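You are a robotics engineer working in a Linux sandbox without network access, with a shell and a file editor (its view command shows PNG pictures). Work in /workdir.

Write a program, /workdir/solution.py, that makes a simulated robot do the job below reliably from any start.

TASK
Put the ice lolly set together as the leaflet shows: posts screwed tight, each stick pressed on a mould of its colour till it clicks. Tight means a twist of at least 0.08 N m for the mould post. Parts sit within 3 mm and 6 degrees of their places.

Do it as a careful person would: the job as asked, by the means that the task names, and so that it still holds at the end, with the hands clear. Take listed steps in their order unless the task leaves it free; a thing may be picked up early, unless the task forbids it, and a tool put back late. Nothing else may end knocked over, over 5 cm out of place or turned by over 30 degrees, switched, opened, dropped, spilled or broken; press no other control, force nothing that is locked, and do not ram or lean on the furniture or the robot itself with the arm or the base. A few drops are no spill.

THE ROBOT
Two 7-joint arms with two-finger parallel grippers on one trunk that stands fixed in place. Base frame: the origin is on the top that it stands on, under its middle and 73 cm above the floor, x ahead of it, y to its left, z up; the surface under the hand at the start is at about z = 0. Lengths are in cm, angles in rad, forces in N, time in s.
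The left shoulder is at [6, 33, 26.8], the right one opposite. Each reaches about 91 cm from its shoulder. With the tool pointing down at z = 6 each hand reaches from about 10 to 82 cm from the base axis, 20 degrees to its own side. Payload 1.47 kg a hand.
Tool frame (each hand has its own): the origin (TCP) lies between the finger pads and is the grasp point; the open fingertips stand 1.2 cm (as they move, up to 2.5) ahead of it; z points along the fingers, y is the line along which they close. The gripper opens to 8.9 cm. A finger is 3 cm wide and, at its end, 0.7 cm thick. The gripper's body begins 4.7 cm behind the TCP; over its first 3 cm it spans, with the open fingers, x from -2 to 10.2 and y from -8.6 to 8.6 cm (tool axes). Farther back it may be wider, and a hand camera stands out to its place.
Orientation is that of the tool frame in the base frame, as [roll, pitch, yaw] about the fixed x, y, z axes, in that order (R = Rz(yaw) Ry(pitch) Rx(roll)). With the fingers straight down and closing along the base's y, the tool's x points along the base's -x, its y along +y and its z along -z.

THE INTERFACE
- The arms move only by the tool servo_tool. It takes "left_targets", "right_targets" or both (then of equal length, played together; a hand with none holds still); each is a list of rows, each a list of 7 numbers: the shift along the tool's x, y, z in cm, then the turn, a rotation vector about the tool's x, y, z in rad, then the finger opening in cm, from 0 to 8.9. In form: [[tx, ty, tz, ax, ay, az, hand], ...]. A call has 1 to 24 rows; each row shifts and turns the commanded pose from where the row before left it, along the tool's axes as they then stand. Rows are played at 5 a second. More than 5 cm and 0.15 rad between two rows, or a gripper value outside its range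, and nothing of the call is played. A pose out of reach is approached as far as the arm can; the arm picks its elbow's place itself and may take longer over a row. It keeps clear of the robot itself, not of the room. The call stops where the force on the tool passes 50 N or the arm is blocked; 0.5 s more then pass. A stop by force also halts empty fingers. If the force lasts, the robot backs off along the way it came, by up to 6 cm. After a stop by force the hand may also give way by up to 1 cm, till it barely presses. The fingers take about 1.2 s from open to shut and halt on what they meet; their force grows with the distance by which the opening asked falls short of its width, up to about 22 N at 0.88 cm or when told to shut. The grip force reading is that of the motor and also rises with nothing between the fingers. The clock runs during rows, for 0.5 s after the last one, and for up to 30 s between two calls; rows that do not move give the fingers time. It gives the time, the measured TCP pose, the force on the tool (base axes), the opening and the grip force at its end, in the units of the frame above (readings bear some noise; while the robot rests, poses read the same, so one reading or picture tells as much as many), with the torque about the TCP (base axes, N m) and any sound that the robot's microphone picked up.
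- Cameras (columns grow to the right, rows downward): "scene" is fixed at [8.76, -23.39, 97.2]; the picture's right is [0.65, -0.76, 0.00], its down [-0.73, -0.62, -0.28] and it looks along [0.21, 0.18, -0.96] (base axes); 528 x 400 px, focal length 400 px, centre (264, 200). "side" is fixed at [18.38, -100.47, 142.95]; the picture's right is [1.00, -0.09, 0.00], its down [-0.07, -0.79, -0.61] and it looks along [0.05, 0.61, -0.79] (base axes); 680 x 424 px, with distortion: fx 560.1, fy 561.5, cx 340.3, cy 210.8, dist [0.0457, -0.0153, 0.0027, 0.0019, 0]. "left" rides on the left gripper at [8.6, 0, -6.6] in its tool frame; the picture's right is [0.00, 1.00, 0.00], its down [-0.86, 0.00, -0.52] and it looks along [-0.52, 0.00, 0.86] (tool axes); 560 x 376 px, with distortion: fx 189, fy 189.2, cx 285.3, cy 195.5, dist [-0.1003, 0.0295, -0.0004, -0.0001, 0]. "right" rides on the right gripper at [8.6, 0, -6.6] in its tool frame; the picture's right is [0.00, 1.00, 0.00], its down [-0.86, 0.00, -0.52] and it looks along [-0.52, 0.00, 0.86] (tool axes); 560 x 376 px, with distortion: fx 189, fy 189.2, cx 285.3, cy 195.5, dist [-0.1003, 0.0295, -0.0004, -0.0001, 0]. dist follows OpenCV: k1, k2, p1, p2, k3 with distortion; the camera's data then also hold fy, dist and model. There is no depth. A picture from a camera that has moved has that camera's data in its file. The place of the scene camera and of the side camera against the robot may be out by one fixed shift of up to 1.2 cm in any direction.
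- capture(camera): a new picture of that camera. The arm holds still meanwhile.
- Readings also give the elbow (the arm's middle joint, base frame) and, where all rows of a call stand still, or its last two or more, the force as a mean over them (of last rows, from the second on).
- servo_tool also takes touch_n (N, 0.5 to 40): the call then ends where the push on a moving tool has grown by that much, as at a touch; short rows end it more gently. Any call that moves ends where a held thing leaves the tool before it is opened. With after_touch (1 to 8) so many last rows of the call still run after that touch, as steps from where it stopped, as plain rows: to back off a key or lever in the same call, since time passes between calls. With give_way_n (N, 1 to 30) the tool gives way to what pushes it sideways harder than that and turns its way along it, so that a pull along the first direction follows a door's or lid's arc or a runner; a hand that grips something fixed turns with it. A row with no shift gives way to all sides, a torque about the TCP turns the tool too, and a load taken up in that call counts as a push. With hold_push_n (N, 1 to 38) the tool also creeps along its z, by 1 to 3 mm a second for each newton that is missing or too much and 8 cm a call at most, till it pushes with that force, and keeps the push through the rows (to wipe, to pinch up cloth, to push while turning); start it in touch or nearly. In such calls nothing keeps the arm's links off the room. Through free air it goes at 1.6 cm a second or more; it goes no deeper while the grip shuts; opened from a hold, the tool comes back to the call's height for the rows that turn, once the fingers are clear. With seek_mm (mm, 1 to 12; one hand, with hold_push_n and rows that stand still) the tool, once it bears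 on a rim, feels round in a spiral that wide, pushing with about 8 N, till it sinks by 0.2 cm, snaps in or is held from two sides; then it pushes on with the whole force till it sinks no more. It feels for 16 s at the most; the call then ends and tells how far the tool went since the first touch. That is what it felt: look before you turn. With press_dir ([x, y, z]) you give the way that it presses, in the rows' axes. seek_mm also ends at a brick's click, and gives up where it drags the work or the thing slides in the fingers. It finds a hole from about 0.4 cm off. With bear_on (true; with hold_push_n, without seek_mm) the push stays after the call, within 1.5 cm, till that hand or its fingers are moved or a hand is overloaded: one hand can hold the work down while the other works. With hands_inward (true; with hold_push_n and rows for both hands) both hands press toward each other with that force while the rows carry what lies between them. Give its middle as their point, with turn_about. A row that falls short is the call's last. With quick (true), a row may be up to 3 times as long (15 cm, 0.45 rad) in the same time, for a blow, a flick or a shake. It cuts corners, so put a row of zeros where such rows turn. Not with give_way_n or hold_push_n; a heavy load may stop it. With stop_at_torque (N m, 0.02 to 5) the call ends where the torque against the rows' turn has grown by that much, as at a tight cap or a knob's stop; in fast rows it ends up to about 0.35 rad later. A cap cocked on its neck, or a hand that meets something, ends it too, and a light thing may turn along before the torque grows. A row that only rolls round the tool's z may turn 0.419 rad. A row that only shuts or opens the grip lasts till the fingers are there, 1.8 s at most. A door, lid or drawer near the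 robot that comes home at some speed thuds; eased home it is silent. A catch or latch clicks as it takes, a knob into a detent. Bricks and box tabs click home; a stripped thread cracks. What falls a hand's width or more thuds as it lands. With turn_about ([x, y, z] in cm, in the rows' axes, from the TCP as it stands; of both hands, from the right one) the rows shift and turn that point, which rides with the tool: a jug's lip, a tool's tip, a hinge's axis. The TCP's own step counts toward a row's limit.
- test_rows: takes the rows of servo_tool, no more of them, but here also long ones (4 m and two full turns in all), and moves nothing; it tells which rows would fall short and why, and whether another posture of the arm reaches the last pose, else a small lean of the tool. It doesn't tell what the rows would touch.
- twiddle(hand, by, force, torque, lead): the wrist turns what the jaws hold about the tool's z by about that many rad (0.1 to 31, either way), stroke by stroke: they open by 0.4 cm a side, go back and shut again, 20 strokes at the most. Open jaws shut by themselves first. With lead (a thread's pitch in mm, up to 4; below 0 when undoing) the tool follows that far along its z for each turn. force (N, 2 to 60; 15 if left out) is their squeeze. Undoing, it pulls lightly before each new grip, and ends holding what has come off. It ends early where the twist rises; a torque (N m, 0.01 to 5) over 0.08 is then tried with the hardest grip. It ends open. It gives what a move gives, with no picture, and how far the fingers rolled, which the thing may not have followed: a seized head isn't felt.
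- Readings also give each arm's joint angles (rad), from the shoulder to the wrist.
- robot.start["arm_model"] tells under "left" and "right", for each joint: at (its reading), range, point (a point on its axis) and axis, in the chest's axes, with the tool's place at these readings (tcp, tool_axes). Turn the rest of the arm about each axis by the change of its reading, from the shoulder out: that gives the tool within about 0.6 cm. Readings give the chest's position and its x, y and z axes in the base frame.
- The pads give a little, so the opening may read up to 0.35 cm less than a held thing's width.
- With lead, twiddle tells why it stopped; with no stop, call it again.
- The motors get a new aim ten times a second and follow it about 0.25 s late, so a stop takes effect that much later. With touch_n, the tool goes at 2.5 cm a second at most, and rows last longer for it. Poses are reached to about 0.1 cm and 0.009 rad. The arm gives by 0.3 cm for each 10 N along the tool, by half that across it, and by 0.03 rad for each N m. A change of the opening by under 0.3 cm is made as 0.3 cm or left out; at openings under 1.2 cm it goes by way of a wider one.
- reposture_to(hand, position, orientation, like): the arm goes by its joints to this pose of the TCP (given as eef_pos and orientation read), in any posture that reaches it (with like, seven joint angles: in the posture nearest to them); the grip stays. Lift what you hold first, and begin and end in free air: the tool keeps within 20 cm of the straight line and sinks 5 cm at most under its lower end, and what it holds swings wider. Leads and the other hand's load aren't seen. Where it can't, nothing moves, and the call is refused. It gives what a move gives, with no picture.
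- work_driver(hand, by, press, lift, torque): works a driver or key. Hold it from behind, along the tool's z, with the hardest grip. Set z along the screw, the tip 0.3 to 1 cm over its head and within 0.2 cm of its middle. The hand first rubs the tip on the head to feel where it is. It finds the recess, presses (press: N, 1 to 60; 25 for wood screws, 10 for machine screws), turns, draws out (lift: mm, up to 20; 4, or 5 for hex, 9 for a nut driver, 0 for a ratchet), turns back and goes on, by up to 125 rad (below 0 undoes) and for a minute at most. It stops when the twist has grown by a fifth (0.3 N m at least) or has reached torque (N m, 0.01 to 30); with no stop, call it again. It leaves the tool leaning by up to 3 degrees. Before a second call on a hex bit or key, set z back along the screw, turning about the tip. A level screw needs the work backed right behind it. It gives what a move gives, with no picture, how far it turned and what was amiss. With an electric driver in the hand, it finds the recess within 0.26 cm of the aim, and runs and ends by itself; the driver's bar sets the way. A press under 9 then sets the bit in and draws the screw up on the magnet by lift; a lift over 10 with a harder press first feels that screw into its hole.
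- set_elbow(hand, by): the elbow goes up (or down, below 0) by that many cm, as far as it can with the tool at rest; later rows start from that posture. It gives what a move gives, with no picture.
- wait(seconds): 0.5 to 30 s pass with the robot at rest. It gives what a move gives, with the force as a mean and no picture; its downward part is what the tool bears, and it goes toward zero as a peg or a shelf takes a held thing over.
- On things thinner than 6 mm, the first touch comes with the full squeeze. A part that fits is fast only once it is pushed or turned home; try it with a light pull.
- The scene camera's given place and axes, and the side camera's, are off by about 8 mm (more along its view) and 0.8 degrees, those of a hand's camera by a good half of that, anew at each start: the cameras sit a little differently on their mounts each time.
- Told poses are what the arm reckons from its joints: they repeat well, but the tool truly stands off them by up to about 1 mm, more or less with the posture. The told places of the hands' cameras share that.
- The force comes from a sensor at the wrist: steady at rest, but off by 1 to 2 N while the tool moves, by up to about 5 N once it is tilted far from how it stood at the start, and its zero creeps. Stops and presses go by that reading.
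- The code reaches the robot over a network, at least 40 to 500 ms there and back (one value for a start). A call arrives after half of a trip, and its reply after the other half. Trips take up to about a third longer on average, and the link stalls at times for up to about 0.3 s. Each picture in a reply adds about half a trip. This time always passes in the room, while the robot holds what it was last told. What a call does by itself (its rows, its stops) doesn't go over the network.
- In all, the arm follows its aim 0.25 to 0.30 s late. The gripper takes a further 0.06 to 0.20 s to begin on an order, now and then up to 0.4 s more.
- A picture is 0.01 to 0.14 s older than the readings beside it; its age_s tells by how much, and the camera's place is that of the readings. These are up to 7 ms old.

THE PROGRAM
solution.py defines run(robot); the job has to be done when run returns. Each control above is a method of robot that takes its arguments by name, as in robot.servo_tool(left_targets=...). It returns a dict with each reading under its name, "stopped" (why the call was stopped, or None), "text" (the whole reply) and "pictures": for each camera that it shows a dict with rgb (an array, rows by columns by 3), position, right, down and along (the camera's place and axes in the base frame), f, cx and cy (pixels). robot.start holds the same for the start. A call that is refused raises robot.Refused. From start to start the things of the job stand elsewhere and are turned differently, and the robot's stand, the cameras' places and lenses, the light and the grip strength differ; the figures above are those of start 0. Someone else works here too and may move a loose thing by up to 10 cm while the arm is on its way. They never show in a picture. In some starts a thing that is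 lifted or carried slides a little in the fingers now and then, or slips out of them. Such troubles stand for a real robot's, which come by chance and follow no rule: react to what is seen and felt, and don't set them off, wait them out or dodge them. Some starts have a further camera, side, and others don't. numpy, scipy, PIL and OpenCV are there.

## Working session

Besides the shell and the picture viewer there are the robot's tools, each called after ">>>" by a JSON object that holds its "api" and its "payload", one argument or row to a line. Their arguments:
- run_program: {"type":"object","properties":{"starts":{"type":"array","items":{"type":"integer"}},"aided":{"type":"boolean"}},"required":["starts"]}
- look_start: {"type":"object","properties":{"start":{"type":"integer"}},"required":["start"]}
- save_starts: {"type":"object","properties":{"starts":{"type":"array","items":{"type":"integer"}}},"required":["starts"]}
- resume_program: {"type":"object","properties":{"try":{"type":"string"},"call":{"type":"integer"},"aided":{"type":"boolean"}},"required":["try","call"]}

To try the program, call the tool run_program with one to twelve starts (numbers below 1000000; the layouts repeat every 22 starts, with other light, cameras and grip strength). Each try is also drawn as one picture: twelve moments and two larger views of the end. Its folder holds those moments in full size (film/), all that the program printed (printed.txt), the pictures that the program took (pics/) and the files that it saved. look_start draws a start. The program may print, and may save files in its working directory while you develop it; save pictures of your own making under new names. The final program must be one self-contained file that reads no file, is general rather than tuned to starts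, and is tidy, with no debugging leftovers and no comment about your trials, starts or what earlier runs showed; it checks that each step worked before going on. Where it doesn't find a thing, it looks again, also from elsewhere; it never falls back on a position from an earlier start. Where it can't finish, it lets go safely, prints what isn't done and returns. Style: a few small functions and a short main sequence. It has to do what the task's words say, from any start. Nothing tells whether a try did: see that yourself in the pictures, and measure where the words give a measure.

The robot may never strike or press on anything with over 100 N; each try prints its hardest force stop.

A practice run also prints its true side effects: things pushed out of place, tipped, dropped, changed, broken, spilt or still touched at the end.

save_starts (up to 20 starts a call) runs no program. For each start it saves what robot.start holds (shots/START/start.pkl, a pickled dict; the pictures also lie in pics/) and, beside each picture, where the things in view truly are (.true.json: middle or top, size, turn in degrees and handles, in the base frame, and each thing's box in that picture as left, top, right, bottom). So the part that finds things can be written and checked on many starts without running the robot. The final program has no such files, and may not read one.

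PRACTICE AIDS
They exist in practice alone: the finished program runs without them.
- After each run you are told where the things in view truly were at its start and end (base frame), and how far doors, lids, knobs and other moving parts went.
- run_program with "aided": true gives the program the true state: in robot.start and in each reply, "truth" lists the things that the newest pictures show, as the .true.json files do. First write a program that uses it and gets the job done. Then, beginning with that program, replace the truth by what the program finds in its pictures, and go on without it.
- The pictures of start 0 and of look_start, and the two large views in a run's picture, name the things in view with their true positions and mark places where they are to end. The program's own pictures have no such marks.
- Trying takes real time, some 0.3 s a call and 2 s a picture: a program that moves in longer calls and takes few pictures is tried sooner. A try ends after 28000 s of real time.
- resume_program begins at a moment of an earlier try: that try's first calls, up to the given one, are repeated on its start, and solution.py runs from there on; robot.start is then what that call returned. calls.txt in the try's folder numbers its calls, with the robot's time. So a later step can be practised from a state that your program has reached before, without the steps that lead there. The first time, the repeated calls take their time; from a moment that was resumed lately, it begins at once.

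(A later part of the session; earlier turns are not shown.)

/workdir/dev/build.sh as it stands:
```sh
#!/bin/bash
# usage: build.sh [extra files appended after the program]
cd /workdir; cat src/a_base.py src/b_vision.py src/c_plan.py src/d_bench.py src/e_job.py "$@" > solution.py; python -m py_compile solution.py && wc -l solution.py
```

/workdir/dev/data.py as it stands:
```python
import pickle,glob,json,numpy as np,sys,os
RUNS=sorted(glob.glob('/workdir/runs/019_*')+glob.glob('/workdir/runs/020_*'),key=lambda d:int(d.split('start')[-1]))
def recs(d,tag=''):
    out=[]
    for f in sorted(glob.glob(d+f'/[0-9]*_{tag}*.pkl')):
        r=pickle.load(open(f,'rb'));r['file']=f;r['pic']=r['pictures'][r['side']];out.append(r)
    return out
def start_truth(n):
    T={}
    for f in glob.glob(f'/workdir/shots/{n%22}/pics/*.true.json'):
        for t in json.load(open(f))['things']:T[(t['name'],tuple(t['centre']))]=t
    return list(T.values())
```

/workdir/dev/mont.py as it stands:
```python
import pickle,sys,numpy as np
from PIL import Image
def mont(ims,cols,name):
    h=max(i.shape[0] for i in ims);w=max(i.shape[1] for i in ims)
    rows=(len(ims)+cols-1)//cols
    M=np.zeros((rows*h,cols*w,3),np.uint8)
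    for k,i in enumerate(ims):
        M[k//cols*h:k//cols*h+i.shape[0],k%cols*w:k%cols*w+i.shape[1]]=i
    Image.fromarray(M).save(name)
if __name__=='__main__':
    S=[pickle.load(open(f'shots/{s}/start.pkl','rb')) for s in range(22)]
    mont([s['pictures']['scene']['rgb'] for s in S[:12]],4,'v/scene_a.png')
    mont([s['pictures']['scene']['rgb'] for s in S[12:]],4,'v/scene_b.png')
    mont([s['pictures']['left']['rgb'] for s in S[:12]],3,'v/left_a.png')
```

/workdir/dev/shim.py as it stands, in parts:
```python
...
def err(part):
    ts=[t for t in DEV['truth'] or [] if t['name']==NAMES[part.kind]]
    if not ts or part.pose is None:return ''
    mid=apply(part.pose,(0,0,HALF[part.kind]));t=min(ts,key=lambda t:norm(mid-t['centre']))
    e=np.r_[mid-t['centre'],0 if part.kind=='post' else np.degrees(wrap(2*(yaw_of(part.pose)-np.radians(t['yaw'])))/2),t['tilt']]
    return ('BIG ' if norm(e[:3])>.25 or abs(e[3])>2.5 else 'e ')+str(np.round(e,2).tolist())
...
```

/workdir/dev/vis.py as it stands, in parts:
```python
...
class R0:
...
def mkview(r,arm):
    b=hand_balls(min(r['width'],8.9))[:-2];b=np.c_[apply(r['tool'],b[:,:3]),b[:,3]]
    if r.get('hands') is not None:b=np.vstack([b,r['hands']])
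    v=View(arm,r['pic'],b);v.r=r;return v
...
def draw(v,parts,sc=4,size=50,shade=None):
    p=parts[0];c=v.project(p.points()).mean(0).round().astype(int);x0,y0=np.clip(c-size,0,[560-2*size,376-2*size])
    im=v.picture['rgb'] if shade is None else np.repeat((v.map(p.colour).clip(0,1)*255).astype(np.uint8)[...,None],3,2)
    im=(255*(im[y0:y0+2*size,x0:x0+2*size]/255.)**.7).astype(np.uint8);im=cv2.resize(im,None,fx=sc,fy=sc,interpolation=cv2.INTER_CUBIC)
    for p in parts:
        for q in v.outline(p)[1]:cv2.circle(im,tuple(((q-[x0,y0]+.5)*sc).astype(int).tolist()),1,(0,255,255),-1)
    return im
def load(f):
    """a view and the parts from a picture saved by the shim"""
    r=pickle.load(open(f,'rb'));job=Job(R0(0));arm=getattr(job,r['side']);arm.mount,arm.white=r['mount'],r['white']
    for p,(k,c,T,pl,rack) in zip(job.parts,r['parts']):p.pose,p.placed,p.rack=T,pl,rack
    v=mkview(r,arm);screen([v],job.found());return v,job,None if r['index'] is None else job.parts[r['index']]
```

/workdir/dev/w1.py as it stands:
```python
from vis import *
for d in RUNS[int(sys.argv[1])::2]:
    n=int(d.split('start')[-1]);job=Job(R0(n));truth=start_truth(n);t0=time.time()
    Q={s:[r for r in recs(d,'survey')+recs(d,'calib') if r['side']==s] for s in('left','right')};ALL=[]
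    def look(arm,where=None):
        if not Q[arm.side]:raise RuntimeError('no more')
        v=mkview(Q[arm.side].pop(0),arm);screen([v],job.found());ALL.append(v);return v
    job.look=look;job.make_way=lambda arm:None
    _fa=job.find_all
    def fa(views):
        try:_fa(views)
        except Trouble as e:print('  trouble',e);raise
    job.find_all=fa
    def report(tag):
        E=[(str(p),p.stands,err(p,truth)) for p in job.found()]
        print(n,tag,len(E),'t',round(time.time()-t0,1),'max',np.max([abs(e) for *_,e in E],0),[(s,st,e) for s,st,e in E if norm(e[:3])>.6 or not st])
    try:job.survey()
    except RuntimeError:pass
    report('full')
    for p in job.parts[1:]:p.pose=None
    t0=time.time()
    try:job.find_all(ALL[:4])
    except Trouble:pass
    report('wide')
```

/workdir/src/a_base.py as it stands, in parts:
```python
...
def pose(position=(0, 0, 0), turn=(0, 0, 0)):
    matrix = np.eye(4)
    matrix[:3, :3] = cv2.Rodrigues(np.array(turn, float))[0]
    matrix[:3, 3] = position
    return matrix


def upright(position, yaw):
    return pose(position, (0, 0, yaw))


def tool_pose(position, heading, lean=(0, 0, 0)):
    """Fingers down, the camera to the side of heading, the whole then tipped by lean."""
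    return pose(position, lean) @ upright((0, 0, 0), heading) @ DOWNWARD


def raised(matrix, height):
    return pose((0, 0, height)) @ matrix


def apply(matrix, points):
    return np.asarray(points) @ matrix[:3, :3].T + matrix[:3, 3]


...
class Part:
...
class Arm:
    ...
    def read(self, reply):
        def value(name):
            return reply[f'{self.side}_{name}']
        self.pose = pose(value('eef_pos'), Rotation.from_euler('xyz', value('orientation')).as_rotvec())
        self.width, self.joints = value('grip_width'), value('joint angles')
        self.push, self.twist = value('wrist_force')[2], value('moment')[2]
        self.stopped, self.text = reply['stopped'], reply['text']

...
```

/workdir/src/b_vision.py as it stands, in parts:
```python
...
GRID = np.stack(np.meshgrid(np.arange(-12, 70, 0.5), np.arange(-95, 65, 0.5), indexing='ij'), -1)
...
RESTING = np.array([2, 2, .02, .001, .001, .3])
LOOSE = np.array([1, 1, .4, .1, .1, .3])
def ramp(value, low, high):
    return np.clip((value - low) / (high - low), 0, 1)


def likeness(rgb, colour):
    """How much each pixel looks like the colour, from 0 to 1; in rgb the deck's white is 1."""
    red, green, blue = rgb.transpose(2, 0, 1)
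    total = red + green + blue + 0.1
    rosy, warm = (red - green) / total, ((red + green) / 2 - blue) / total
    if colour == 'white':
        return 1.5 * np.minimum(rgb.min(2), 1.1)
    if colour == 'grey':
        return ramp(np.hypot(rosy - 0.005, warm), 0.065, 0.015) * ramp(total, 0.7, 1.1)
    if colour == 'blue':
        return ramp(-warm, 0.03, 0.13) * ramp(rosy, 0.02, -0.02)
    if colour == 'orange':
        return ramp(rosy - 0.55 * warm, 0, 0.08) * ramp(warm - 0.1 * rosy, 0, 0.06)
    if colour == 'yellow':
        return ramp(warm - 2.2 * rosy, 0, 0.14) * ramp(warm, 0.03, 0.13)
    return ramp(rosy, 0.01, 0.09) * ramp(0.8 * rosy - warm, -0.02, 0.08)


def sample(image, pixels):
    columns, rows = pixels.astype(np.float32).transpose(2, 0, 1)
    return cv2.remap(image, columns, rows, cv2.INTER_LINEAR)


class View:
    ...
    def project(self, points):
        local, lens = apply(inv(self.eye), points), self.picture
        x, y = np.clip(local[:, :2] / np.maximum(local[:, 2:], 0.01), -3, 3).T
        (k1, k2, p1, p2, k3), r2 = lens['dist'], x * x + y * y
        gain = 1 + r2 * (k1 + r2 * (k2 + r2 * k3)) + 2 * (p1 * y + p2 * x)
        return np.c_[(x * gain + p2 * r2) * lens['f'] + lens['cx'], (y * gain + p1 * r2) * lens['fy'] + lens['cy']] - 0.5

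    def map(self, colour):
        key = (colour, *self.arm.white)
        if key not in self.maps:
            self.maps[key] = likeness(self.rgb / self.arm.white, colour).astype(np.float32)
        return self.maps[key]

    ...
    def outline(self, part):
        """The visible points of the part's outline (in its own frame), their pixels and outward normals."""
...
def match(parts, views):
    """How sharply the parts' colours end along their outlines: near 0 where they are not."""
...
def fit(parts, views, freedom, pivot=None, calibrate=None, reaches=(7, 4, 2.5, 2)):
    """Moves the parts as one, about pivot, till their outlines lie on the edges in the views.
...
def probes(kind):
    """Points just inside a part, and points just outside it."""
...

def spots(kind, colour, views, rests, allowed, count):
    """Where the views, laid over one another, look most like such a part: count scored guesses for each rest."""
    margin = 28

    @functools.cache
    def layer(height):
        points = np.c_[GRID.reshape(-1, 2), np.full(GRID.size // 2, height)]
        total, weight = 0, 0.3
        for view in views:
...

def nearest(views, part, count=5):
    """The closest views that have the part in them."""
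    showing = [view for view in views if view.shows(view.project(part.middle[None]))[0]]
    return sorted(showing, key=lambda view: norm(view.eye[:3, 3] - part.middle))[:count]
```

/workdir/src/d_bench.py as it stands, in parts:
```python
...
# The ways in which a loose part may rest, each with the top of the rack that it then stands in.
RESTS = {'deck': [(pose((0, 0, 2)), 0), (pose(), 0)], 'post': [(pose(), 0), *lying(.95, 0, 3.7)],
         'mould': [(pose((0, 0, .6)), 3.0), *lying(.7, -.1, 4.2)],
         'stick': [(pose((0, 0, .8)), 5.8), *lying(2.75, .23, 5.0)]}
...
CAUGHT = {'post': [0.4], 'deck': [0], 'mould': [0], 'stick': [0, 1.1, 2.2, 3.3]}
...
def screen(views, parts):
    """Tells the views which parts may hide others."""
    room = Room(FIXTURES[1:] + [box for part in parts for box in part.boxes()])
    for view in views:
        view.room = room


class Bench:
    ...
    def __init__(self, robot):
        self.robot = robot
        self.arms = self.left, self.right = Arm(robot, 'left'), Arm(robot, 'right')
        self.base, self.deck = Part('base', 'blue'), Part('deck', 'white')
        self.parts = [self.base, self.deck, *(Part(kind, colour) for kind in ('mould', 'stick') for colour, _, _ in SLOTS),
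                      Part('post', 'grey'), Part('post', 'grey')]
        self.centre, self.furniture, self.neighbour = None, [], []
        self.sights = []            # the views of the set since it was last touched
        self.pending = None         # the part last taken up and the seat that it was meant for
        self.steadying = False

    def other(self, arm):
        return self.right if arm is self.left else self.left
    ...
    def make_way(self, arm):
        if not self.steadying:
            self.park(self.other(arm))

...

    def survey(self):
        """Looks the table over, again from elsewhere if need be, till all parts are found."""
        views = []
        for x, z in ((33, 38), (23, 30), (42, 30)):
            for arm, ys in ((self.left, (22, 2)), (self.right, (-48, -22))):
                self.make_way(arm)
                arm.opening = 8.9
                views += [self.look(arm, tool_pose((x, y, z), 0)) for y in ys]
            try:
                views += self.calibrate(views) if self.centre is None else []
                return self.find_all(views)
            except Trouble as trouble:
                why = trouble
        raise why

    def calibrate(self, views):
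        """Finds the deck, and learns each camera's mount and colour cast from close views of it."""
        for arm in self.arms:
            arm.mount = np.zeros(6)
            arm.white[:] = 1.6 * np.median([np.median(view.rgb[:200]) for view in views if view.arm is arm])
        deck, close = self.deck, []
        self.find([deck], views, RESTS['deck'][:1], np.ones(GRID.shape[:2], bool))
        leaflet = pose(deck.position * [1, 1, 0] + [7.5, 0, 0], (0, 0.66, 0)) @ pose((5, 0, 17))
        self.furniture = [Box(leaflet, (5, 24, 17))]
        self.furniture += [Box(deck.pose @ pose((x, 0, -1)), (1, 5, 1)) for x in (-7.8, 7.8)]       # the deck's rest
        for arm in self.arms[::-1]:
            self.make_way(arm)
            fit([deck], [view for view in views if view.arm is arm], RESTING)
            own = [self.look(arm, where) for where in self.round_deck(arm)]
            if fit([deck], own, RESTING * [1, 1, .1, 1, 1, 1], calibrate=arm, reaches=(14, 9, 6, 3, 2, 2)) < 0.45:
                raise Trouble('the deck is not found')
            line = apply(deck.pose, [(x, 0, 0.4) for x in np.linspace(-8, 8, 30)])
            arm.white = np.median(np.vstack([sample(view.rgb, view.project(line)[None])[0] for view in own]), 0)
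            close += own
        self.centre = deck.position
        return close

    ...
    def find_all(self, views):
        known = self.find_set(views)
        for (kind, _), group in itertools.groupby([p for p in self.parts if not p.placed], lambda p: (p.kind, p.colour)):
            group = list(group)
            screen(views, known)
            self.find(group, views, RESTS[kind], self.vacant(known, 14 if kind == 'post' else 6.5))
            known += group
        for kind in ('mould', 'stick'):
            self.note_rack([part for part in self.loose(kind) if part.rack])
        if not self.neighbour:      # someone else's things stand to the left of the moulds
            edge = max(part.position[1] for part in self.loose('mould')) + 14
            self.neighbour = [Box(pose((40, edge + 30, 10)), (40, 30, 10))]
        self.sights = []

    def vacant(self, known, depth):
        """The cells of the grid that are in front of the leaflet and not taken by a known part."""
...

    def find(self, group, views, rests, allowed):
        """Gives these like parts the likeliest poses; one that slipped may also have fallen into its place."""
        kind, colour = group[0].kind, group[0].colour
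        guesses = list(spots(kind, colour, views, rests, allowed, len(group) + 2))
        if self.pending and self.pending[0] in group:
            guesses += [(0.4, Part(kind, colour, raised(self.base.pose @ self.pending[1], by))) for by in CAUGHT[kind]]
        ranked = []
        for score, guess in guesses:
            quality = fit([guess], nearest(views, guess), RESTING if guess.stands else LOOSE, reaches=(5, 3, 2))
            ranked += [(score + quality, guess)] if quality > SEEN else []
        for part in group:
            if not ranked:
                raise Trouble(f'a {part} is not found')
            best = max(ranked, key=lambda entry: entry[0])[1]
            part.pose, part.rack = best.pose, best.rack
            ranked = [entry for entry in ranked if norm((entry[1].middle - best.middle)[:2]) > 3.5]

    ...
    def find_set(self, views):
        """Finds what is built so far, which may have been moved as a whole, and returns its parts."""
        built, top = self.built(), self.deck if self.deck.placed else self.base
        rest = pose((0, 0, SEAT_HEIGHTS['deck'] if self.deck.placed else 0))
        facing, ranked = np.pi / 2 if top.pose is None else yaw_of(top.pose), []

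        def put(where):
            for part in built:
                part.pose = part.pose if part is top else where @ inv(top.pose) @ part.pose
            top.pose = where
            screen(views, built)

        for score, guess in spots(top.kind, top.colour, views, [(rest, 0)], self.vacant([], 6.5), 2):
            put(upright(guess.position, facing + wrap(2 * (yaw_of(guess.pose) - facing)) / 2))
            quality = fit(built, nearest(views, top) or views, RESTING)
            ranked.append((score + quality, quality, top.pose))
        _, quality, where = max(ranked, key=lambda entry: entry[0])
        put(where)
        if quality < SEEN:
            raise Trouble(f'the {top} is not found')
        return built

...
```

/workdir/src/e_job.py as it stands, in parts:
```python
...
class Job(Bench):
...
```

```bash
cd /workdir; cat > dev/w5.py <<'E'
from vis import *
S=pickle.load(open('/tmp/surveys.pkl','rb'))
def setup(n):
    R,cal,P,centre,truth=S[n];job=Job(R0(n));job.centre=centre
    for a in job.arms:a.mount,a.white=cal[a.side]
    for p,(k,c,T,pl,rack) in zip(job.parts,P):p.pose,p.placed,p.rack=T,pl,rack
    V=[mkview(r,getattr(job,s)) for r,s in R];screen(V,job.parts[:-2]);return job,V,truth
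if __name__=='__main__':
  job,V,truth=setup(5);ims=[]
  t=min([t for t in truth if t['name']=='mould post'],key=lambda t:t['centre'][1]);p=Part('post','grey',pose(np.array(t['centre'])*[1,1,0]))
  for k,v in enumerate(V):
    _,px,nr=v.outline(p)
    if len(px)<5:continue
    o=np.median(sample(v.rgb/v.arm.white,(px+4*nr)[None])[0],0);i=np.median(sample(v.rgb/v.arm.white,v.project(apply(p.pose,[(0,0,z) for z in np.linspace(1,6,9)]))[None])[0],0)
    print(k,len(px),v.arm.white,'out',o,'g-r %.3f lin %.3f'%(o[1]-o[0],o[1]**2.2-o[0]**2.2),'in',i,'g-r %.3f lin %.3f'%(i[1]-i[0],i[1]**2.2-i[0]**2.2),round(match([p],[v]),2))
    ims+=[draw(v,[p],2,44),draw(v,[p],2,44,1)]
  mont(ims,8,'v/a.png')
E
python dev/w5.py
```

```text
1 44 [157.52 159.   158.18] out [0.69 0.8  0.76] g-r 0.108 lin 0.167 in [0.44 0.49 0.47] g-r 0.051 lin 0.045 0.39
2 24 [142.97 138.07 132.58] out [0.59 0.7  0.66] g-r 0.110 lin 0.144 in [0.48 0.51 0.5 ] g-r 0.034 lin 0.032 0.45
3 14 [142.97 138.07 132.58] out [0.46 0.56 0.53] g-r 0.106 lin 0.104 in [0.79 0.8  0.79] g-r 0.006 lin 0.010 0.57
5 47 [142.97 138.07 132.58] out [0.72 0.8  0.77] g-r 0.084 lin 0.134 in [0.4  0.43 0.42] g-r 0.032 lin 0.024 0.35
6 19 [142.97 138.07 132.58] out [0.57 0.67 0.63] g-r 0.094 lin 0.116 in [0.14 0.16 0.14] g-r 0.017 lin 0.004 0.33
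7 30 [142.97 138.07 132.58] out [0.63 0.72 0.68] g-r 0.091 lin 0.124 in [0.46 0.49 0.48] g-r 0.031 lin 0.028 0.38
10 44 [157.52 159.   158.18] out [0.72 0.81 0.77] g-r 0.092 lin 0.147 in [0.43 0.48 0.46] g-r 0.049 lin 0.042 0.37
11 20 [157.52 159.   158.18] out [0.62 0.7  0.67] g-r 0.082 lin 0.110 in [0. 0. 0.] g-r 0.000 lin 0.000 0.27
```

View /workdir/v/a.png

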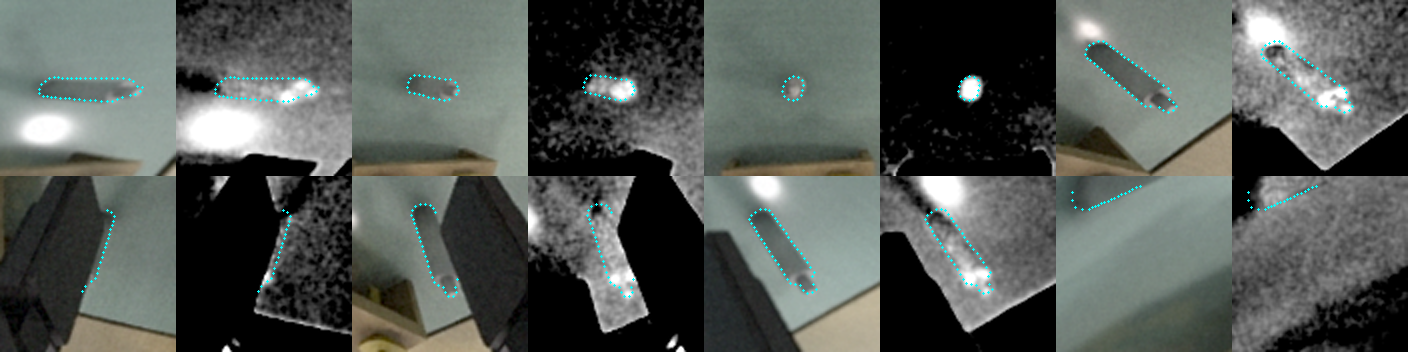

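```bash
cd /workdir; python - <<'E'
def sub(f,a,b):
    s=open(f).read(); assert s.count(a)==1,(f,a); open(f,'w').write(s.replace(a,b))
sub('src/b_vision.py',"""        return ramp(np.hypot(rosy - 0.005, warm), 0.065, 0.015) * ramp(total, 0.7, 1.1)
""","""        return ramp(np.hypot(rosy, warm), 0.08, 0.03) * ramp(green - red, 0.09, 0.035) * ramp(total, 0.7, 1.1)
""")
E
cat > dev/w6.py <<'E'
from w5 import *
for n in S:
    job,V,truth=setup(n);known=job.parts[:-2]
    for W in(V,V[:4]):
      out=[]
      for sc,g in spots('post','grey',W,RESTS['post'][:1],job.vacant(known,14),6):
        q=fit([g],nearest(W,g),RESTING,reaches=(5,3,2));out.append((sc,q,norm(err(g,truth)[:2])))
      out.sort(key=lambda o:-o[0]-o[1])
      print(n,len(W),' '.join(f"{a:.2f}/{b:.2f}{'*' if c<.6 else ' '}" for a,b,c in out[:4]),end='  |  ')
    print()
E=[];Q=[];rng=np.random.default_rng(0)
for d in RUNS:
    n=int(d.split('start')[-1])
    if n not in S:continue
    job,V,truth=setup(n)
    for r in recs(d,'pre_post'):
        v=mkview(r,getattr(job,r['side']));screen([v],[]);p=Part('post','grey',pose(np.r_[rng.normal(0,.2,2),0])@r['parts'][r['index']][2])
        Q.append(fit([p],[v],RESTING));E.append(err(p,r['truth']))
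E=np.array(E);print(np.sqrt((E**2).mean(0)),abs(E).max(0),np.percentile(Q,[0,10,50]))
E
python dev/w6.py
```

```text
0 12 0.85/0.93* 0.75/0.87* 0.58/0.34  0.49/0.37   |  0 4 0.86/1.05* 0.80/0.85* 0.60/0.52  0.60/0.40   |  
1 12 0.89/0.94* 0.83/0.84* 0.53/0.51  0.49/0.34   |  1 4 0.85/1.01* 0.88/0.86* 0.66/0.44  0.54/0.45   |  
2 12 0.85/1.16* 0.85/0.96* 0.48/0.35  0.51/0.25   |  2 4 0.85/1.05* 0.85/0.94* 0.63/0.50  0.54/0.36   |  
3 12 0.89/0.88* 0.80/0.93* 0.51/0.34  0.50/0.35   |  3 4 0.84/0.94* 0.87/0.91* 0.62/0.43  0.55/0.49   |  
4 12 0.88/1.04* 0.81/0.90* 0.59/0.40  0.51/0.47   |  4 4 0.88/1.16* 0.85/0.88* 0.61/0.58  0.60/0.38   |  
5 12 0.88/1.17* 0.70/0.88* 0.47/0.47  0.48/0.34   |  5 4 0.84/1.01* 0.74/0.87* 0.59/0.38  0.57/0.35   |  
7 12 0.83/0.82* 0.75/0.78* 0.45/0.26  0.44/0.21   |  7 4 0.79/0.81* 0.71/0.82* 0.64/0.45  0.55/0.44   |  
8 12 0.88/1.06* 0.87/1.04* 0.50/0.61  0.51/0.33   |  8 4 0.87/0.97* 0.86/0.94* 0.55/0.46  0.53/0.46   |  
10 12 0.87/1.14* 0.77/0.87* 0.57/0.37  0.43/0.37   |  10 4 0.81/0.92* 0.75/0.60* 0.69/0.59  0.72/0.39   |  
12 12 0.85/1.16* 0.85/1.00* 0.47/0.34  0.49/0.30   |  12 4 0.89/1.02* 0.80/0.97* 0.53/0.48  0.57/0.25   |  
13 12 0.88/1.13* 0.81/0.90* 0.50/0.45  0.48/0.44   |  13 4 0.86/1.01* 0.84/0.86* 0.56/0.55  0.65/0.43   |  
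14 12 0.89/1.14* 0.71/1.03* 0.53/0.49  0.50/0.36   |  14 4 0.86/1.08* 0.76/0.97* 0.56/0.54  0.58/0.40   |  
17 12 0.87/1.02* 0.81/0.86* 0.49/0.48  0.51/0.36   |  17 4 0.89/0.97* 0.84/0.85* 0.68/0.31  0.61/0.38   |  
[0.07 0.09 0.   0.  ] [0.14 0.27 0.   0.  ] [0.55 0.63 0.83]
```

```bash
cd /workdir; python - <<'E'
def sub(f,a,b):
    s=open(f).read(); assert s.count(a)==1,(f,a); open(f,'w').write(s.replace(a,b))
B,D='src/b_vision.py','src/d_bench.py'
s=open(B).read();i=s.index("def spots(");j=s.index("def nearest(")
s=s[:i]+'''def spots(like, views, allowed, count):
    """Where the views, laid over one another, look most like a part that rests like this one: scored guesses."""
    margin = 28

    @functools.cache
    def layer(height):
        points = np.c_[GRID.reshape(-1, 2), np.full(GRID.size // 2, height)]
        total, weight = 0, 0.3
        for view in views:
            pixels = view.project(points).reshape(GRID.shape)
            seen = sample(view.clear, pixels)
            total, weight = total + seen * sample(view.map(like.colour), pixels), weight + seen
        return np.pad(total / weight, margin)

    turns = np.arange(0, np.pi, np.pi / 36) if like.kind in ('base', 'deck') else np.arange(0, np.pi, np.pi / 12)
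    poses = [upright((0, 0, 0), turn) @ like.pose for turn in turns]
    scores = np.zeros((len(poses), *GRID.shape[:2]), np.float32)
    for score, where in zip(scores, poses):
        for points, sign in zip(probes(like.kind), (1, -1)):
            points = apply(where, points)
            points = points[points[:, 2] >= like.rack + 0.2 * (like.rack > 0)]
            for x, y, z in np.round(points * [2, 2, 1] + [margin, margin, 0]).astype(int):
                score += layer(z)[x:x + score.shape[0], y:y + score.shape[1]] * (sign / len(points))
    best = np.where(allowed, scores.max(0), -1)
    for _ in range(count):
        cell = np.unravel_index(best.argmax(), best.shape)
        where = pose((*GRID[cell], 0)) @ poses[scores[:, cell[0], cell[1]].argmax()]
        yield best[cell], Part(like.kind, like.colour, where, like.rack)
        best[norm(GRID - GRID[cell], axis=2) < 3] = -1


'''+s[j:]
open(B,'w').write(s)
sub(D,"""        self.find([deck], views, RESTS['deck'][:1], np.ones(GRID.shape[:2], bool))
""","""        deck.pose = next(spots(Part('deck', 'white', *RESTS['deck'][0]), views, True, 1))[1].pose
""")
sub(D,"""            self.find(group, views, RESTS[kind], self.vacant(known, 14 if kind == 'post' else 6.5))
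""","""            self.find(group, views, known)
""")
sub(D,"for (kind, _), group in itertools.groupby([p for p in self.parts if not p.placed], lambda p: (p.kind, p.colour)):","for _, group in itertools.groupby([part for part in self.parts if not part.placed], str):")
s=open(D).read();i=s.index("    def find(self");j=s.index("        ranked = []\n")
s=s[:i]+'''    def guesses(self, group, views, known):
        """Where these like parts may be: as before, or anywhere; after a mishap also on their side or in a seat."""
        kind, colour = group[0].kind, group[0].colour
        yield from ((0.6, Part(kind, colour, part.pose, part.rack)) for part in group if part.pose is not None)
        for rest in RESTS[kind] if self.pending else RESTS[kind][:1]:
            like = Part(kind, colour, *rest)
            yield from spots(like, views, self.vacant(known, 14 if kind == 'post' and like.stands else 5), 4)
        if self.pending and self.pending[0] in group:
            yield from ((0.6, Part(kind, colour, raised(self.base.pose @ self.pending[1], by))) for by in CAUGHT[kind])

    def find(self, group, views, known):
'''+s[j:]
s=s.replace("for score, guess in guesses:","for score, guess in self.guesses(group, views, known):")
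s=s.replace("spots(top.kind, top.colour, views, [(rest, 0)], self.vacant([], 6.5), 2)","spots(Part(top.kind, top.colour, rest), views, self.vacant([], 6.5), 2)")
s=s.replace("{'deck': [(pose((0, 0, 2)), 0), (pose(), 0)]","{'deck': [(pose((0, 0, 2)), 0), (pose(), 0)]")
open(D,'w').write(s)
E
cat > dev/w7.py <<'E'
from w5 import *
import collections
T=collections.defaultdict(list);F=collections.defaultdict(list)
for n in list(S)[int(sys.argv[1])::2]:
    job,V,truth=setup(n);job.pending=(None,None)
    for W in(V,V[:4]):
      known=[job.base]
      for _,g in itertools.groupby(job.parts[1:],str):
        g=list(g);screen(W,known);k=g[0].kind
        for sc,p in job.guesses([Part(k,g[0].colour)],W,known):
            q=fit([p],nearest(W,p),RESTING if p.stands else LOOSE,reaches=(5,3,2));e=err(p,truth)
            near=min(norm((p.middle-x.middle)[:2]) for x in g)<3.5
            key=(k,len(W))
            if norm(e[:3])<.8 and near:T[key].append((sc,q))
            else:F[key+('near' if near else 'far','S' if p.stands else 'L')].append((sc,q))
        known+=g
pickle.dump((T,F),open(f'/tmp/w7_{sys.argv[1]}.pkl','wb'))
E
(python dev/w7.py 0 & python dev/w7.py 1; wait); python - <<'E'
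import pickle,numpy as np
np.set_printoptions(precision=2,suppress=True)
A=[pickle.load(open(f'/tmp/w7_{k}.pkl','rb')) for k in(0,1)]
for i,name in enumerate('TF'):
    for key in sorted(set(A[0][i])|set(A[1][i])):
        x=np.array(A[0][i][key]+A[1][i][key]);x=np.c_[x,x.sum(1)]
        print(name,key,len(x),'min' if i==0 else 'max',x.min(0) if i==0 else x.max(0),np.percentile(x,10 if i==0 else 95,axis=0))
E
```

```text
T ('deck', 4) 13 min [0.7  0.7  1.44] [0.71 0.78 1.5 ]
T ('deck', 12) 13 min [0.76 0.75 1.54] [0.77 0.77 1.55]
T ('mould', 4) 78 min [0.56 0.57 1.17] [0.64 0.62 1.28]
T ('mould', 12) 79 min [0.47 0.48 0.95] [0.64 0.61 1.26]
T ('post', 4) 23 min [0.71 0.82 1.54] [0.8  0.86 1.7 ]
T ('post', 12) 23 min [0.71 0.82 1.62] [0.8  0.86 1.67]
T ('stick', 4) 85 min [0.2  0.32 0.56] [0.42 0.52 0.95]
T ('stick', 12) 82 min [0.22 0.38 0.61] [0.48 0.58 1.08]
F ('deck', 4, 'far', 'S') 75 max [0.64 0.5  0.89] [0.54 0.31 0.85]
F ('deck', 4, 'near', 'S') 16 max [0.57 0.49 1.01] [0.55 0.47 1.  ]
F ('deck', 12, 'far', 'S') 73 max [0.55 0.56 1.01] [0.52 0.32 0.8 ]
F ('deck', 12, 'near', 'S') 18 max [0.59 0.27 0.85] [0.59 0.26 0.83]
F ('mould', 4, 'far', 'L') 222 max [0.45 0.36 0.79] [0.37 0.29 0.65]
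F ('mould', 4, 'far', 'S') 77 max [0.7  0.44 1.13] [0.68 0.42 1.1 ]
F ('mould', 4, 'near', 'L') 90 max [0.39 0.33 0.7 ] [0.35 0.29 0.62]
F ('mould', 4, 'near', 'S') 1 max [0.46 0.39 0.85] [0.46 0.39 0.85]
F ('mould', 12, 'far', 'L') 265 max [0.35 0.32 0.58] [0.3  0.24 0.5 ]
F ('mould', 12, 'far', 'S') 77 max [0.65 0.35 0.96] [0.6  0.3  0.87]
F ('mould', 12, 'near', 'L') 47 max [0.29 0.22 0.46] [0.27 0.16 0.43]
F ('post', 4, 'far', 'L') 76 max [0.56 0.75 1.16] [0.55 0.63 1.02]
F ('post', 4, 'far', 'S') 28 max [0.79 0.87 1.61] [0.75 0.74 1.51]
F ('post', 4, 'near', 'L') 28 max [0.44 0.75 1.13] [0.43 0.7  1.11]
F ('post', 4, 'near', 'S') 1 max [0.72 0.39 1.11] [0.72 0.39 1.11]
F ('post', 12, 'far', 'L') 76 max [0.56 1.05 1.46] [0.53 0.8  1.19]
F ('post', 12, 'far', 'S') 28 max [0.77 0.88 1.63] [0.73 0.84 1.57]
F ('post', 12, 'near', 'L') 28 max [0.48 0.74 1.18] [0.46 0.69 1.14]
F ('post', 12, 'near', 'S') 1 max [0.47 0.47 0.94] [0.47 0.47 0.94]
F ('stick', 4, 'far', 'L') 288 max [0.33 0.19 0.44] [0.28 0.17 0.37]
F ('stick', 4, 'far', 'S') 56 max [0.49 0.39 0.86] [0.45 0.37 0.77]
F ('stick', 4, 'near', 'L') 24 max [0.22 0.23 0.4 ] [0.21 0.2  0.4 ]
F ('stick', 4, 'near', 'S') 15 max [0.33 0.39 0.63] [0.33 0.36 0.62]
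F ('stick', 12, 'far', 'L') 294 max [0.38 0.26 0.48] [0.26 0.15 0.33]
F ('stick', 12, 'far', 'S') 61 max [0.47 0.29 0.72] [0.42 0.28 0.66]
F ('stick', 12, 'near', 'L') 18 max [0.23 0.25 0.48] [0.21 0.21 0.38]
F ('stick', 12, 'near', 'S') 13 max [0.35 0.39 0.64] [0.33 0.38 0.63]
```

```bash
cd /workdir; python - <<'E'
D='src/d_bench.py'
s=open(D).read();i=s.index("    def survey(self");j=s.index("    def calibrate(self")
s=s[:i]+'''    def survey(self):
        """Looks the table over and finds all parts; from the second time on, it looks from more places."""
        views, stations = [], [(33, 38), (23, 30), (42, 30)] if self.surveyed else [(33, 38)]
        self.surveyed = True
        for arm, ys in ((self.left, (22, 2)), (self.right, (-48, -22))):
            self.make_way(arm)
            arm.opening = 8.9
            views += [self.look(arm, tool_pose((x, y, z), 0)) for y in ys for x, z in stations]
        if self.centre is None:
            views += self.calibrate(views)
        self.find_all(views)

'''+s[j:]
s=s.replace("        self.steadying = False\n\n    def other","        self.surveyed = self.steadying = False\n\n    def other")
open(D,'w').write(s)
E
(python dev/w1.py 0 > /tmp/a0 2>&1 & python dev/w1.py 1 > /tmp/a1 2>&1; wait); cat /tmp/a0 /tmp/a1; dev/build.sh dev/shim.py
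```

```text
0 full 16 t 3.8 max [0.17 0.39 0.05 3.83] []
0 wide 16 t 1.7 max [0.18 0.21 0.04 3.03] []
2 full 16 t 3.6 max [0.15 0.37 0.04 1.94] []
2 wide 16 t 1.7 max [0.27 0.25 0.05 0.95] []
4 full 16 t 3.3 max [0.12 0.3  0.05 3.36] []
4 wide 16 t 1.5 max [0.17 0.32 0.04 1.65] []
7 full 16 t 3.5 max [0.59 0.23 0.04 2.94] [('orange mould', np.True_, array([-0.59,  0.19,  0.  , -2.94]))]
7 wide 16 t 1.5 max [0.26 0.31 0.04 3.46] []
10 full 16 t 3.5 max [0.32 0.2  0.04 4.85] []
10 wide 16 t 1.4 max [0.43 0.19 0.05 4.63] []
13 full 16 t 3.6 max [0.21 0.28 0.05 3.12] []
13 wide 16 t 1.6 max [0.26 0.25 0.04 3.22] []
17 full 16 t 3.4 max [0.18 0.19 0.04 3.4 ] []
17 wide 16 t 1.5 max [0.14 0.25 0.03 1.49] []
1 full 16 t 3.5 max [0.21 0.46 0.05 3.  ] []
1 wide 16 t 1.5 max [0.29 0.23 0.04 2.11] []
3 full 16 t 3.6 max [0.2  0.26 0.04 4.58] []
3 wide 16 t 1.6 max [0.23 0.29 0.05 2.65] []
5 full 16 t 3.5 max [0.14 0.15 0.03 5.56] []
5 wide 16 t 1.5 max [0.24 0.21 0.05 2.74] []
8 full 16 t 3.5 max [0.34 0.11 0.03 4.48] []
8 wide 16 t 1.5 max [0.19 0.17 0.05 1.78] []
12 full 16 t 3.6 max [0.37 0.16 0.03 4.36] []
12 wide 16 t 1.5 max [0.17 0.13 0.04 2.07] []
14 full 16 t 3.6 max [0.13 0.23 0.05 2.8 ] []
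14 wide 16 t 1.5 max [0.14 0.14 0.04 1.99] []
20 full 16 t 3.6 max [0.18 0.23 0.04 3.83] []
20 wide 16 t 1.6 max [0.18 0.24 0.05 2.56] []
1127 solution.py
```

>>> {"api": "run_program", "payload": {
  "starts": [23,34],
  "aided": true
}}

```text
start 23: the program ran to its end; ended at 678 s after 402 calls; force stops 0; side effects: none; picture: runs/026_start23/film.png
truly, at the start (base frame, cm): mould base middle [29.6, -0.7, 1.0], turned -88.0 degrees; mould deck middle [43.0, -1.0, 2.2], turned -90.0 degrees; lolly mould middle [15.8, 18.5, 4.8], turned -93.0 degrees; lolly mould middle [22.3, 27.2, 4.8], turned -93.0 degrees; lolly mould middle [16.3, 27.5, 4.8], turned -93.0 degrees; lolly mould middle [27.8, 17.8, 4.8], turned -93.0 degrees; lolly mould middle [28.3, 26.8, 4.8], turned -93.0 degrees; lolly mould middle [21.8, 18.2, 4.8], turned -93.0 degrees; mould post middle [34.7, 25.7, 3.7], turned 90.0 degrees; mould post middle [43.7, -19.3, 3.7], turned 122.0 degrees; lolly stick middle [30.3, -18.5, 5.9], turned -71.0 degrees; lolly stick middle [27.6, -29.0, 5.9], turned -71.0 degrees; lolly stick middle [33.2, -27.0, 5.9], turned -71.0 degrees; lolly stick middle [18.9, -22.5, 5.9], turned -71.0 degrees; lolly stick middle [21.9, -31.0, 5.9], turned -71.0 degrees; lolly stick middle [24.6, -20.5, 5.9], turned -71.0 degrees
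truly, at the end (base frame, cm): mould base middle [30.9, -0.8, 1.0], turned -83.0 degrees; mould deck middle [31.0, -0.8, 7.2], turned -83.0 degrees; lolly mould middle [27.8, 4.4, 5.6], turned -83.0 degrees; lolly mould middle [32.9, 5.0, 5.6], turned -85.0 degrees; lolly mould middle [33.5, -0.5, 5.6], turned -83.0 degrees; lolly mould middle [28.4, -1.2, 5.6], turned -86.0 degrees; lolly mould middle [29.1, -6.7, 5.6], turned -83.0 degrees; lolly mould middle [34.2, -6.1, 5.6], turned -83.0 degrees; mould post middle [29.8, 9.0, 4.5], turned 75.0 degrees; mould post middle [32.1, -10.6, 4.5], turned 114.0 degrees; lolly stick middle [27.8, 4.5, 9.3], turned -83.0 degrees; lolly stick middle [32.9, 5.1, 9.3], turned -83.0 degrees; lolly stick middle [28.4, -1.2, 9.3], turned -83.0 degrees; lolly stick middle [33.5, -0.4, 9.3], turned -85.0 degrees; lolly stick middle [34.2, -6.1, 9.3], turned -87.0 degrees; lolly stick middle [29.1, -6.6, 9.3], turned -83.0 degrees

start 34: the program ran to its end; ended at 346 s after 220 calls; force stops 0; side effects: none; picture: runs/026_start34/film.png
truly, at the start (base frame, cm): mould base middle [23.2, -33.7, 1.0], turned -60.0 degrees; mould deck middle [41.5, -29.2, 2.2], turned -92.0 degrees; lolly mould middle [15.6, -6.2, 4.8], turned -99.0 degrees; lolly mould middle [23.0, 1.7, 4.8], turned -99.0 degrees; lolly mould middle [17.0, 2.6, 4.8], turned -99.0 degrees; lolly mould middle [27.4, -8.2, 4.8], turned -99.0 degrees; lolly mould middle [28.9, 0.7, 4.8], turned -99.0 degrees; lolly mould middle [21.5, -7.2, 4.8], turned -99.0 degrees; mould post middle [43.9, -14.0, 3.7], turned 89.0 degrees; mould post middle [41.6, -46.2, 3.7], turned 59.0 degrees; lolly stick middle [23.1, -53.7, 5.9], turned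 -84.0 degrees; lolly stick middle [18.1, -63.2, 5.9], turned -84.0 degrees; lolly stick middle [24.0, -62.6, 5.9], turned -84.0 degrees; lolly stick middle [11.2, -54.9, 5.9], turned -84.0 degrees; lolly stick middle [12.1, -63.8, 5.9], turned -84.0 degrees; lolly stick middle [17.1, -54.3, 5.9], turned -84.0 degrees
truly, at the end (base frame, cm): mould base middle [23.3, -34.3, 1.0], turned -57.0 degrees; mould deck middle [41.5, -29.2, 2.2], turned -92.0 degrees; lolly mould middle [15.6, -6.2, 4.8], turned -99.0 degrees; lolly mould middle [23.0, 1.7, 4.8], turned -99.0 degrees; lolly mould middle [17.0, 2.6, 4.8], turned -99.0 degrees; lolly mould middle [27.4, -8.2, 4.8], turned -99.0 degrees; lolly mould middle [28.9, 0.7, 4.8], turned -99.0 degrees; lolly mould middle [21.5, -7.2, 4.8], turned -99.0 degrees; mould post middle [28.6, -42.7, 4.5], turned 52.0 degrees; mould post middle [41.6, -46.2, 3.7], turned 59.0 degrees; lolly stick middle [23.1, -53.7, 5.9], turned -84.0 degrees; lolly stick middle [18.1, -63.2, 5.9], turned -84.0 degrees; lolly stick middle [24.0, -62.6, 5.9], turned -84.0 degrees; lolly stick middle [11.2, -54.9, 5.9], turned -84.0 degrees; lolly stick middle [12.1, -63.8, 5.9], turned -84.0 degrees; lolly stick middle [17.1, -54.3, 5.9], turned -84.0 degrees
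Stopped, as no hand can take the grey post to its place. Not in place: white deck, orange mould, orange mould, yellow mould, yellow mould, purple mould, purple mould, orange stick, orange stick, yellow stick, yellow stick, purple stick, purple stick, grey post
```

```bash
cd /workdir; cut -c1-170 runs/026_start23/log.txt | grep -v "^      " | head -130
```

```text
    reposture_to right [-0.909, -0.33, -0.037, 1.995, -0.007, 1.473, -1.592]
    reposture_to left [-0.902, -0.326, -0.038, 1.993, -0.012, 1.477, -1.587]
    reposture_to left [-0.932, -0.33, -0.017, 1.997, -0.002, 1.473, 0.857]
   fit calibrate 3 q 0.8 d 0.41 BIG [-0.21, -0.35, -0.01, -0.04, 0.0]
   fit calibrate 7 q 0.79 d 0.44 e [-0.05, 0.03, -0.01, 0.26, 0.0]
    reposture_to right [-0.915, -0.33, -0.03, 1.998, -0.009, 1.471, -0.529]
   fit calibrate 7 q 0.7 d 0.49 BIG [0.35, 0.22, 0.0, -0.1, 0.0]
   fit calibrate 11 q 0.94 d 0.36 e [0.07, 0.02, 0.0, 0.01, 0.0]
survey 76.7 cpu 3.88 pic 12
t 76.7 post
  plan grey post left 1.9 [29.62, -0.26, 6.5, 1.23, 0.0, -0.0] [33.29, -0.8, 7.31, 1.36, 0.0, -0.0]
   fit approach 12 q 0.67 d 0.58 e [0.09, -0.01, 0.0, 0.0, 0.0]
   gripped 1.88
   fit regard 13 q 0.5 d 0.07 e [0.03, -0.03, -0.01, 0.0, 1.0]
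   fit track 13 q 0.59 d 0.01 e [0.15, 0.15, -0.03, 0.45, 0.0]
   lower 2.4 True [-0.05, 0.14, 0.85] -1.1
   SEEK [0.07, -0.07, 0.39] 
   lower 0.79 True [0.05, -0.02, 0.39] 0.2
   screwed 18.85
   fit track 14 q 0.69 d 0.01 e [0.14, 0.14, -0.02, -0.44, 0.0]
t 182.8 post
  plan grey post right 1.9 [40.16, 0.35, 6.5, 0.41, -0.0, -0.0] [34.21, 0.72, 7.34, -0.1, -0.0, 0.0]
   fit approach 15 q 0.74 d 0.37 e [-0.03, -0.01, 0.0, 0.0, 0.0]
   gripped 1.88
   fit regard 16 q 0.57 d 0.14 e [-0.06, -0.01, -0.14, 0.0, 1.0]
   fit track 16 q 0.6 d 0.03 e [-0.09, 0.07, -0.01, 0.07, 0.0]
   lower 2.4 True [0.02, 0.02, 0.94] 0.0
   SEEK [0.11, 0.01, 0.41] 
   lower 0.81 True [-0.01, 0.0, 0.41] 1.2
   screwed 18.95
   fit track 17 q 0.85 d 0.01 e [-0.0, 0.01, -0.0, 0.18, 0.0]
t 293.3 deck
  plan white deck right 2.9 [48.98, 0.71, 3.47, -2.28, -0.0, 0.0] [40.83, 0.92, 8.52, -2.38, -0.0, -0.0]
   fit approach 18 q 1.04 d 0.13 e [-0.02, -0.03, -0.01, 0.26, 0.0]
   gripped 2.81
   fit track 19 q 0.95 d 0.03 e [0.02, -0.1, -0.0, -0.03, 0.0]
   fit regard 20 q 0.72 d 0.08 e [0.01, 0.0, -0.02, 0.2, 0.0]
   lower 2.4 True [0.01, -0.03, -0.03] 0.8
   fit track 21 q 0.88 d 0.01 e [-0.06, -0.16, -0.02, 0.18, 0.0]
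t 318.1 mould
   TEST right hand would fall short: row 10, 11, 12, 13, 14 (row 10: the arm would meet the other arm; short by 2.6 cm and 0.227 rad; no clear posture reaches the last 
   TEST right hand would fall short: row 10, 11, 12, 13, 14 (row 10: the arm would meet the other arm; short by 2.8 cm and 0.244 rad; no clear posture reaches the last 
   TEST right hand would fall short: row 9, 10, 11 (row 9: the arm would meet the other arm; short by 1.6 cm and 0.07 rad; no clear posture reaches the last pose from h
   TEST right hand would fall short: row 11, 12, 13, 14, 15 (row 11: the arm would meet the other arm; short by 3.0 cm and 0.262 rad; no clear posture reaches the last 
   TEST right hand would fall short: row 10, 11, 12 (row 10: the arm would meet the other arm; short by 0.6 cm and 0.017 rad; no clear posture reaches the last pose fro
   TEST right hand would fall short: row 11, 12, 13, 14, 15 (row 11: the arm would meet the other arm; short by 1.6 cm and 0.157 rad; another posture of the arm reaches
   TEST right hand would fall short: row 12, 13 (row 12: the arm would meet the other arm; short by 1.9 cm and 0.087 rad; no clear posture reaches the last pose from he
    reposture_to right [-0.932, -0.326, -0.014, 1.991, -0.007, 1.478, 1.602]
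  plan yellow mould left 4.05 [11.93, -0.49, 9.9, 0.44, 0.02, 0.35] [43.23, -0.88, 10.73, 0.99, -0.04, 0.35]
   fit approach 22 q 0.67 d 0.52 e [0.17, 0.02, -0.0, -2.17, 0.0]
   gripped 4.0
   fit regard 23 q 0.5 d 0.12 e [0.05, -0.0, 0.12, -2.12, 0.0]
   fit track 23 q 0.68 d 0.27 e [-0.05, -0.16, -0.06, 0.15, 0.0]
   lower 7.2 True [-0.08, 0.12, 0.03] 1.2
   fit track 24 q 0.56 d 0.01 e [0.14, -0.09, -0.08, -0.06, 0.0]
t 354.1 mould
  plan orange mould left 2.3 [17.26, -0.36, 9.64, -1.27, 0.0, -0.0] [38.46, -0.81, 10.41, -0.66, -0.0, -0.0]
   fit approach 25 q 0.69 d 0.43 e [0.11, -0.04, -0.0, -0.99, 0.0]
   gripped 2.23
   fit regard 26 q 0.54 d 0.1 e [0.05, -0.05, 0.09, -0.17, 0.0]
   fit track 26 q 0.62 d 0.01 e [0.06, -0.12, -0.07, 0.02, 0.0]
   lower 7.2 True [-0.06, -0.1, -0.13] 0.7
   fit track 27 q 0.72 d 0.0 e [0.03, -0.11, -0.06, 0.06, 0.0]
t 379.9 mould
  plan orange mould left 2.3 [17.56, -0.98, 9.64, -0.64, 0.0, -0.0] [35.45, -0.92, 10.43, -0.54, -0.0, -0.0]
   fit approach 28 q 0.6 d 0.35 e [0.1, 0.13, 0.0, -0.91, 0.0]
   gripped 2.23
   fit regard 29 q 0.52 d 0.06 e [0.02, 0.08, 0.04, 0.18, 0.0]
   fit track 29 q 0.72 d 0.01 e [0.03, -0.11, -0.05, 0.04, 0.0]
   lower 7.2 True [-0.13, -0.05, 0.03] 1.1
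   fit track 30 q 0.66 d 0.01 e [0.01, -0.12, -0.04, 0.19, 0.0]
t 402.2 mould
  plan purple mould left 2.3 [21.62, -0.76, 9.64, -0.86, 0.0, -0.0] [47.88, -0.95, 10.47, -0.51, -0.0, -0.0]
   fit approach 31 q 0.75 d 0.31 e [0.1, 0.11, 0.0, -0.07, 0.0]
   gripped 2.23
   fit regard 32 q 0.5 d 0.07 e [-0.02, 0.2, 0.0, -0.71, 0.0]
   fit track 32 q 0.68 d 0.02 e [0.02, -0.13, -0.03, 0.2, 0.0]
   lower 7.2 True [0.0, 0.08, -0.04] 1.5
   fit track 33 q 0.63 d 0.01 e [0.04, -0.1, -0.02, 0.09, 0.0]
t 426.2 mould
    set_elbow left [1.859, 0.147, -0.937, 2.093, 0.147, 0.967, -0.616]
   STOP 427.8 set_elbow reach
  plan purple mould left 2.3 [23.31, -0.28, 9.65, -1.34, 0.0, -0.0] [45.65, -1.05, 10.47, -0.41, -0.0, -0.0]
   fit approach 34 q 0.69 d 0.42 e [0.03, 0.02, 0.0, 0.43, 0.0]
   gripped 2.23
   fit regard 35 q 0.43 d 0.22 e [0.03, -0.01, 0.16, 0.04, 0.0]
   fit track 35 q 0.67 d 0.02 e [0.05, -0.1, -0.01, 0.11, 0.0]
   lower 7.2 True [-0.06, -0.08, -0.03] 1.7
   fit track 36 q 0.7 d 0.01 e [0.04, -0.15, -0.01, 0.2, 0.0]
t 452.9 mould
  plan yellow mould left 2.3 [26.69, -0.61, 9.65, -1.02, 0.0, -0.0] [40.63, -1.0, 10.48, -0.47, -0.0, -0.0]
   fit approach 37 q 0.6 d 0.2 e [0.1, 0.1, 0.0, 0.23, 0.0]
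   gripped 2.23
   fit regard 38 q 0.5 d 0.14 e [0.08, 0.11, 0.09, 0.24, 0.0]
   fit track 38 q 0.67 d 0.01 e [0.05, -0.1, -0.02, 0.18, 0.0]
   lower 7.2 True [-0.08, -0.06, 0.02] 1.4
   fit track 39 q 0.66 d 0.0 e [0.09, -0.02, -0.02, 0.09, 0.0]
t 476.9 stick
    reposture_to left [0.009, -0.66, 0.328, 2.436, 0.209, 1.342, 1.388]
   steady [33.47, -0.78, 9.33, 2.46, -0.89, -0.09] 7.8 [0.38, -0.276, 0.079, 2.941, 1.703, 0.75, 0.62]
  plan purple stick right 0.8 [16.21, 0.12, 9.62, -1.42, 0.0, -0.0] [38.71, 0.77, 13.06, -2.23, -0.0, -0.0]
   fit approach 40 q 0.77 d 0.74 e [-0.03, -0.12, -0.0, 0.7, 0.0]
   gripped 0.79
   fit regard 41 q 0.55 d 0.06 e [-0.02, -0.02, -0.09, 0.34, 0.0]
   fit track 41 q 0.64 d 0.01 BIG [0.08, -0.27, -0.01, 0.32, 0.0]
   lower 1.9 False [-0.06, -0.05, 4.52] 0.0
   HEARD 513.0 heard: snap
   lower 4.82 False [-0.14, 0.06, -0.01] 5.1
   pressed [-0.14, 0.06, -0.01] 5.1
   fit track 42 q 0.66 d 0.0 BIG [0.0, -0.26, -0.01, 0.27, 0.0]
t 516.7 stick
    set_elbow right [1.511, -0.326, -0.702, 2.372, -0.244, 1.031, 2.424]
   STOP 518.6 set_elbow reach
  plan yellow stick right 0.8 [16.74, 0.68, 9.62, -1.98, 0.0, -0.0] [42.28, 0.87, 13.07, -2.33, -0.0, -0.0]
   fit approach 43 q 0.68 d 0.74 e [0.1, -0.21, -0.0, 0.81, 0.0]
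   gripped 0.79
   fit regard 44 q 0.49 d 0.17 BIG [0.09, -0.17, 0.23, -0.65, 0.0]
   fit track 44 q 0.69 d 0.02 e [0.01, -0.18, -0.02, 0.29, 0.0]
   lower 1.9 False [0.04, -0.01, 4.57] -0.4
   HEARD 537.1 heard: snap
   lower 4.87 False [-0.16, 0.12, -0.04] 8.0
   pressed [-0.16, 0.12, -0.04] 8.0
   fit track 45 q 0.71 d 0.0 e [0.09, -0.15, -0.01, 0.47, 0.0]
t 540.7 stick
    set_elbow right [2.037, -0.276, -1.105, 2.246, -0.283, 1.035, 2.55]
   STOP 542.6 set_elbow reach
  plan orange stick right 0.8 [22.0, 0.18, 9.63, -1.48, 0.0, -0.0] [46.45, 0.95, 13.06, -2.41, -0.0, -0.0]
   fit approach 46 q 0.7 d 0.63 e [0.01, -0.19, 0.0, 0.37, 0.0]
   gripped 0.79
   fit regard 47 q 0.39 d 0.04 e [0.01, -0.01, -0.1, -0.51, 0.0]
```

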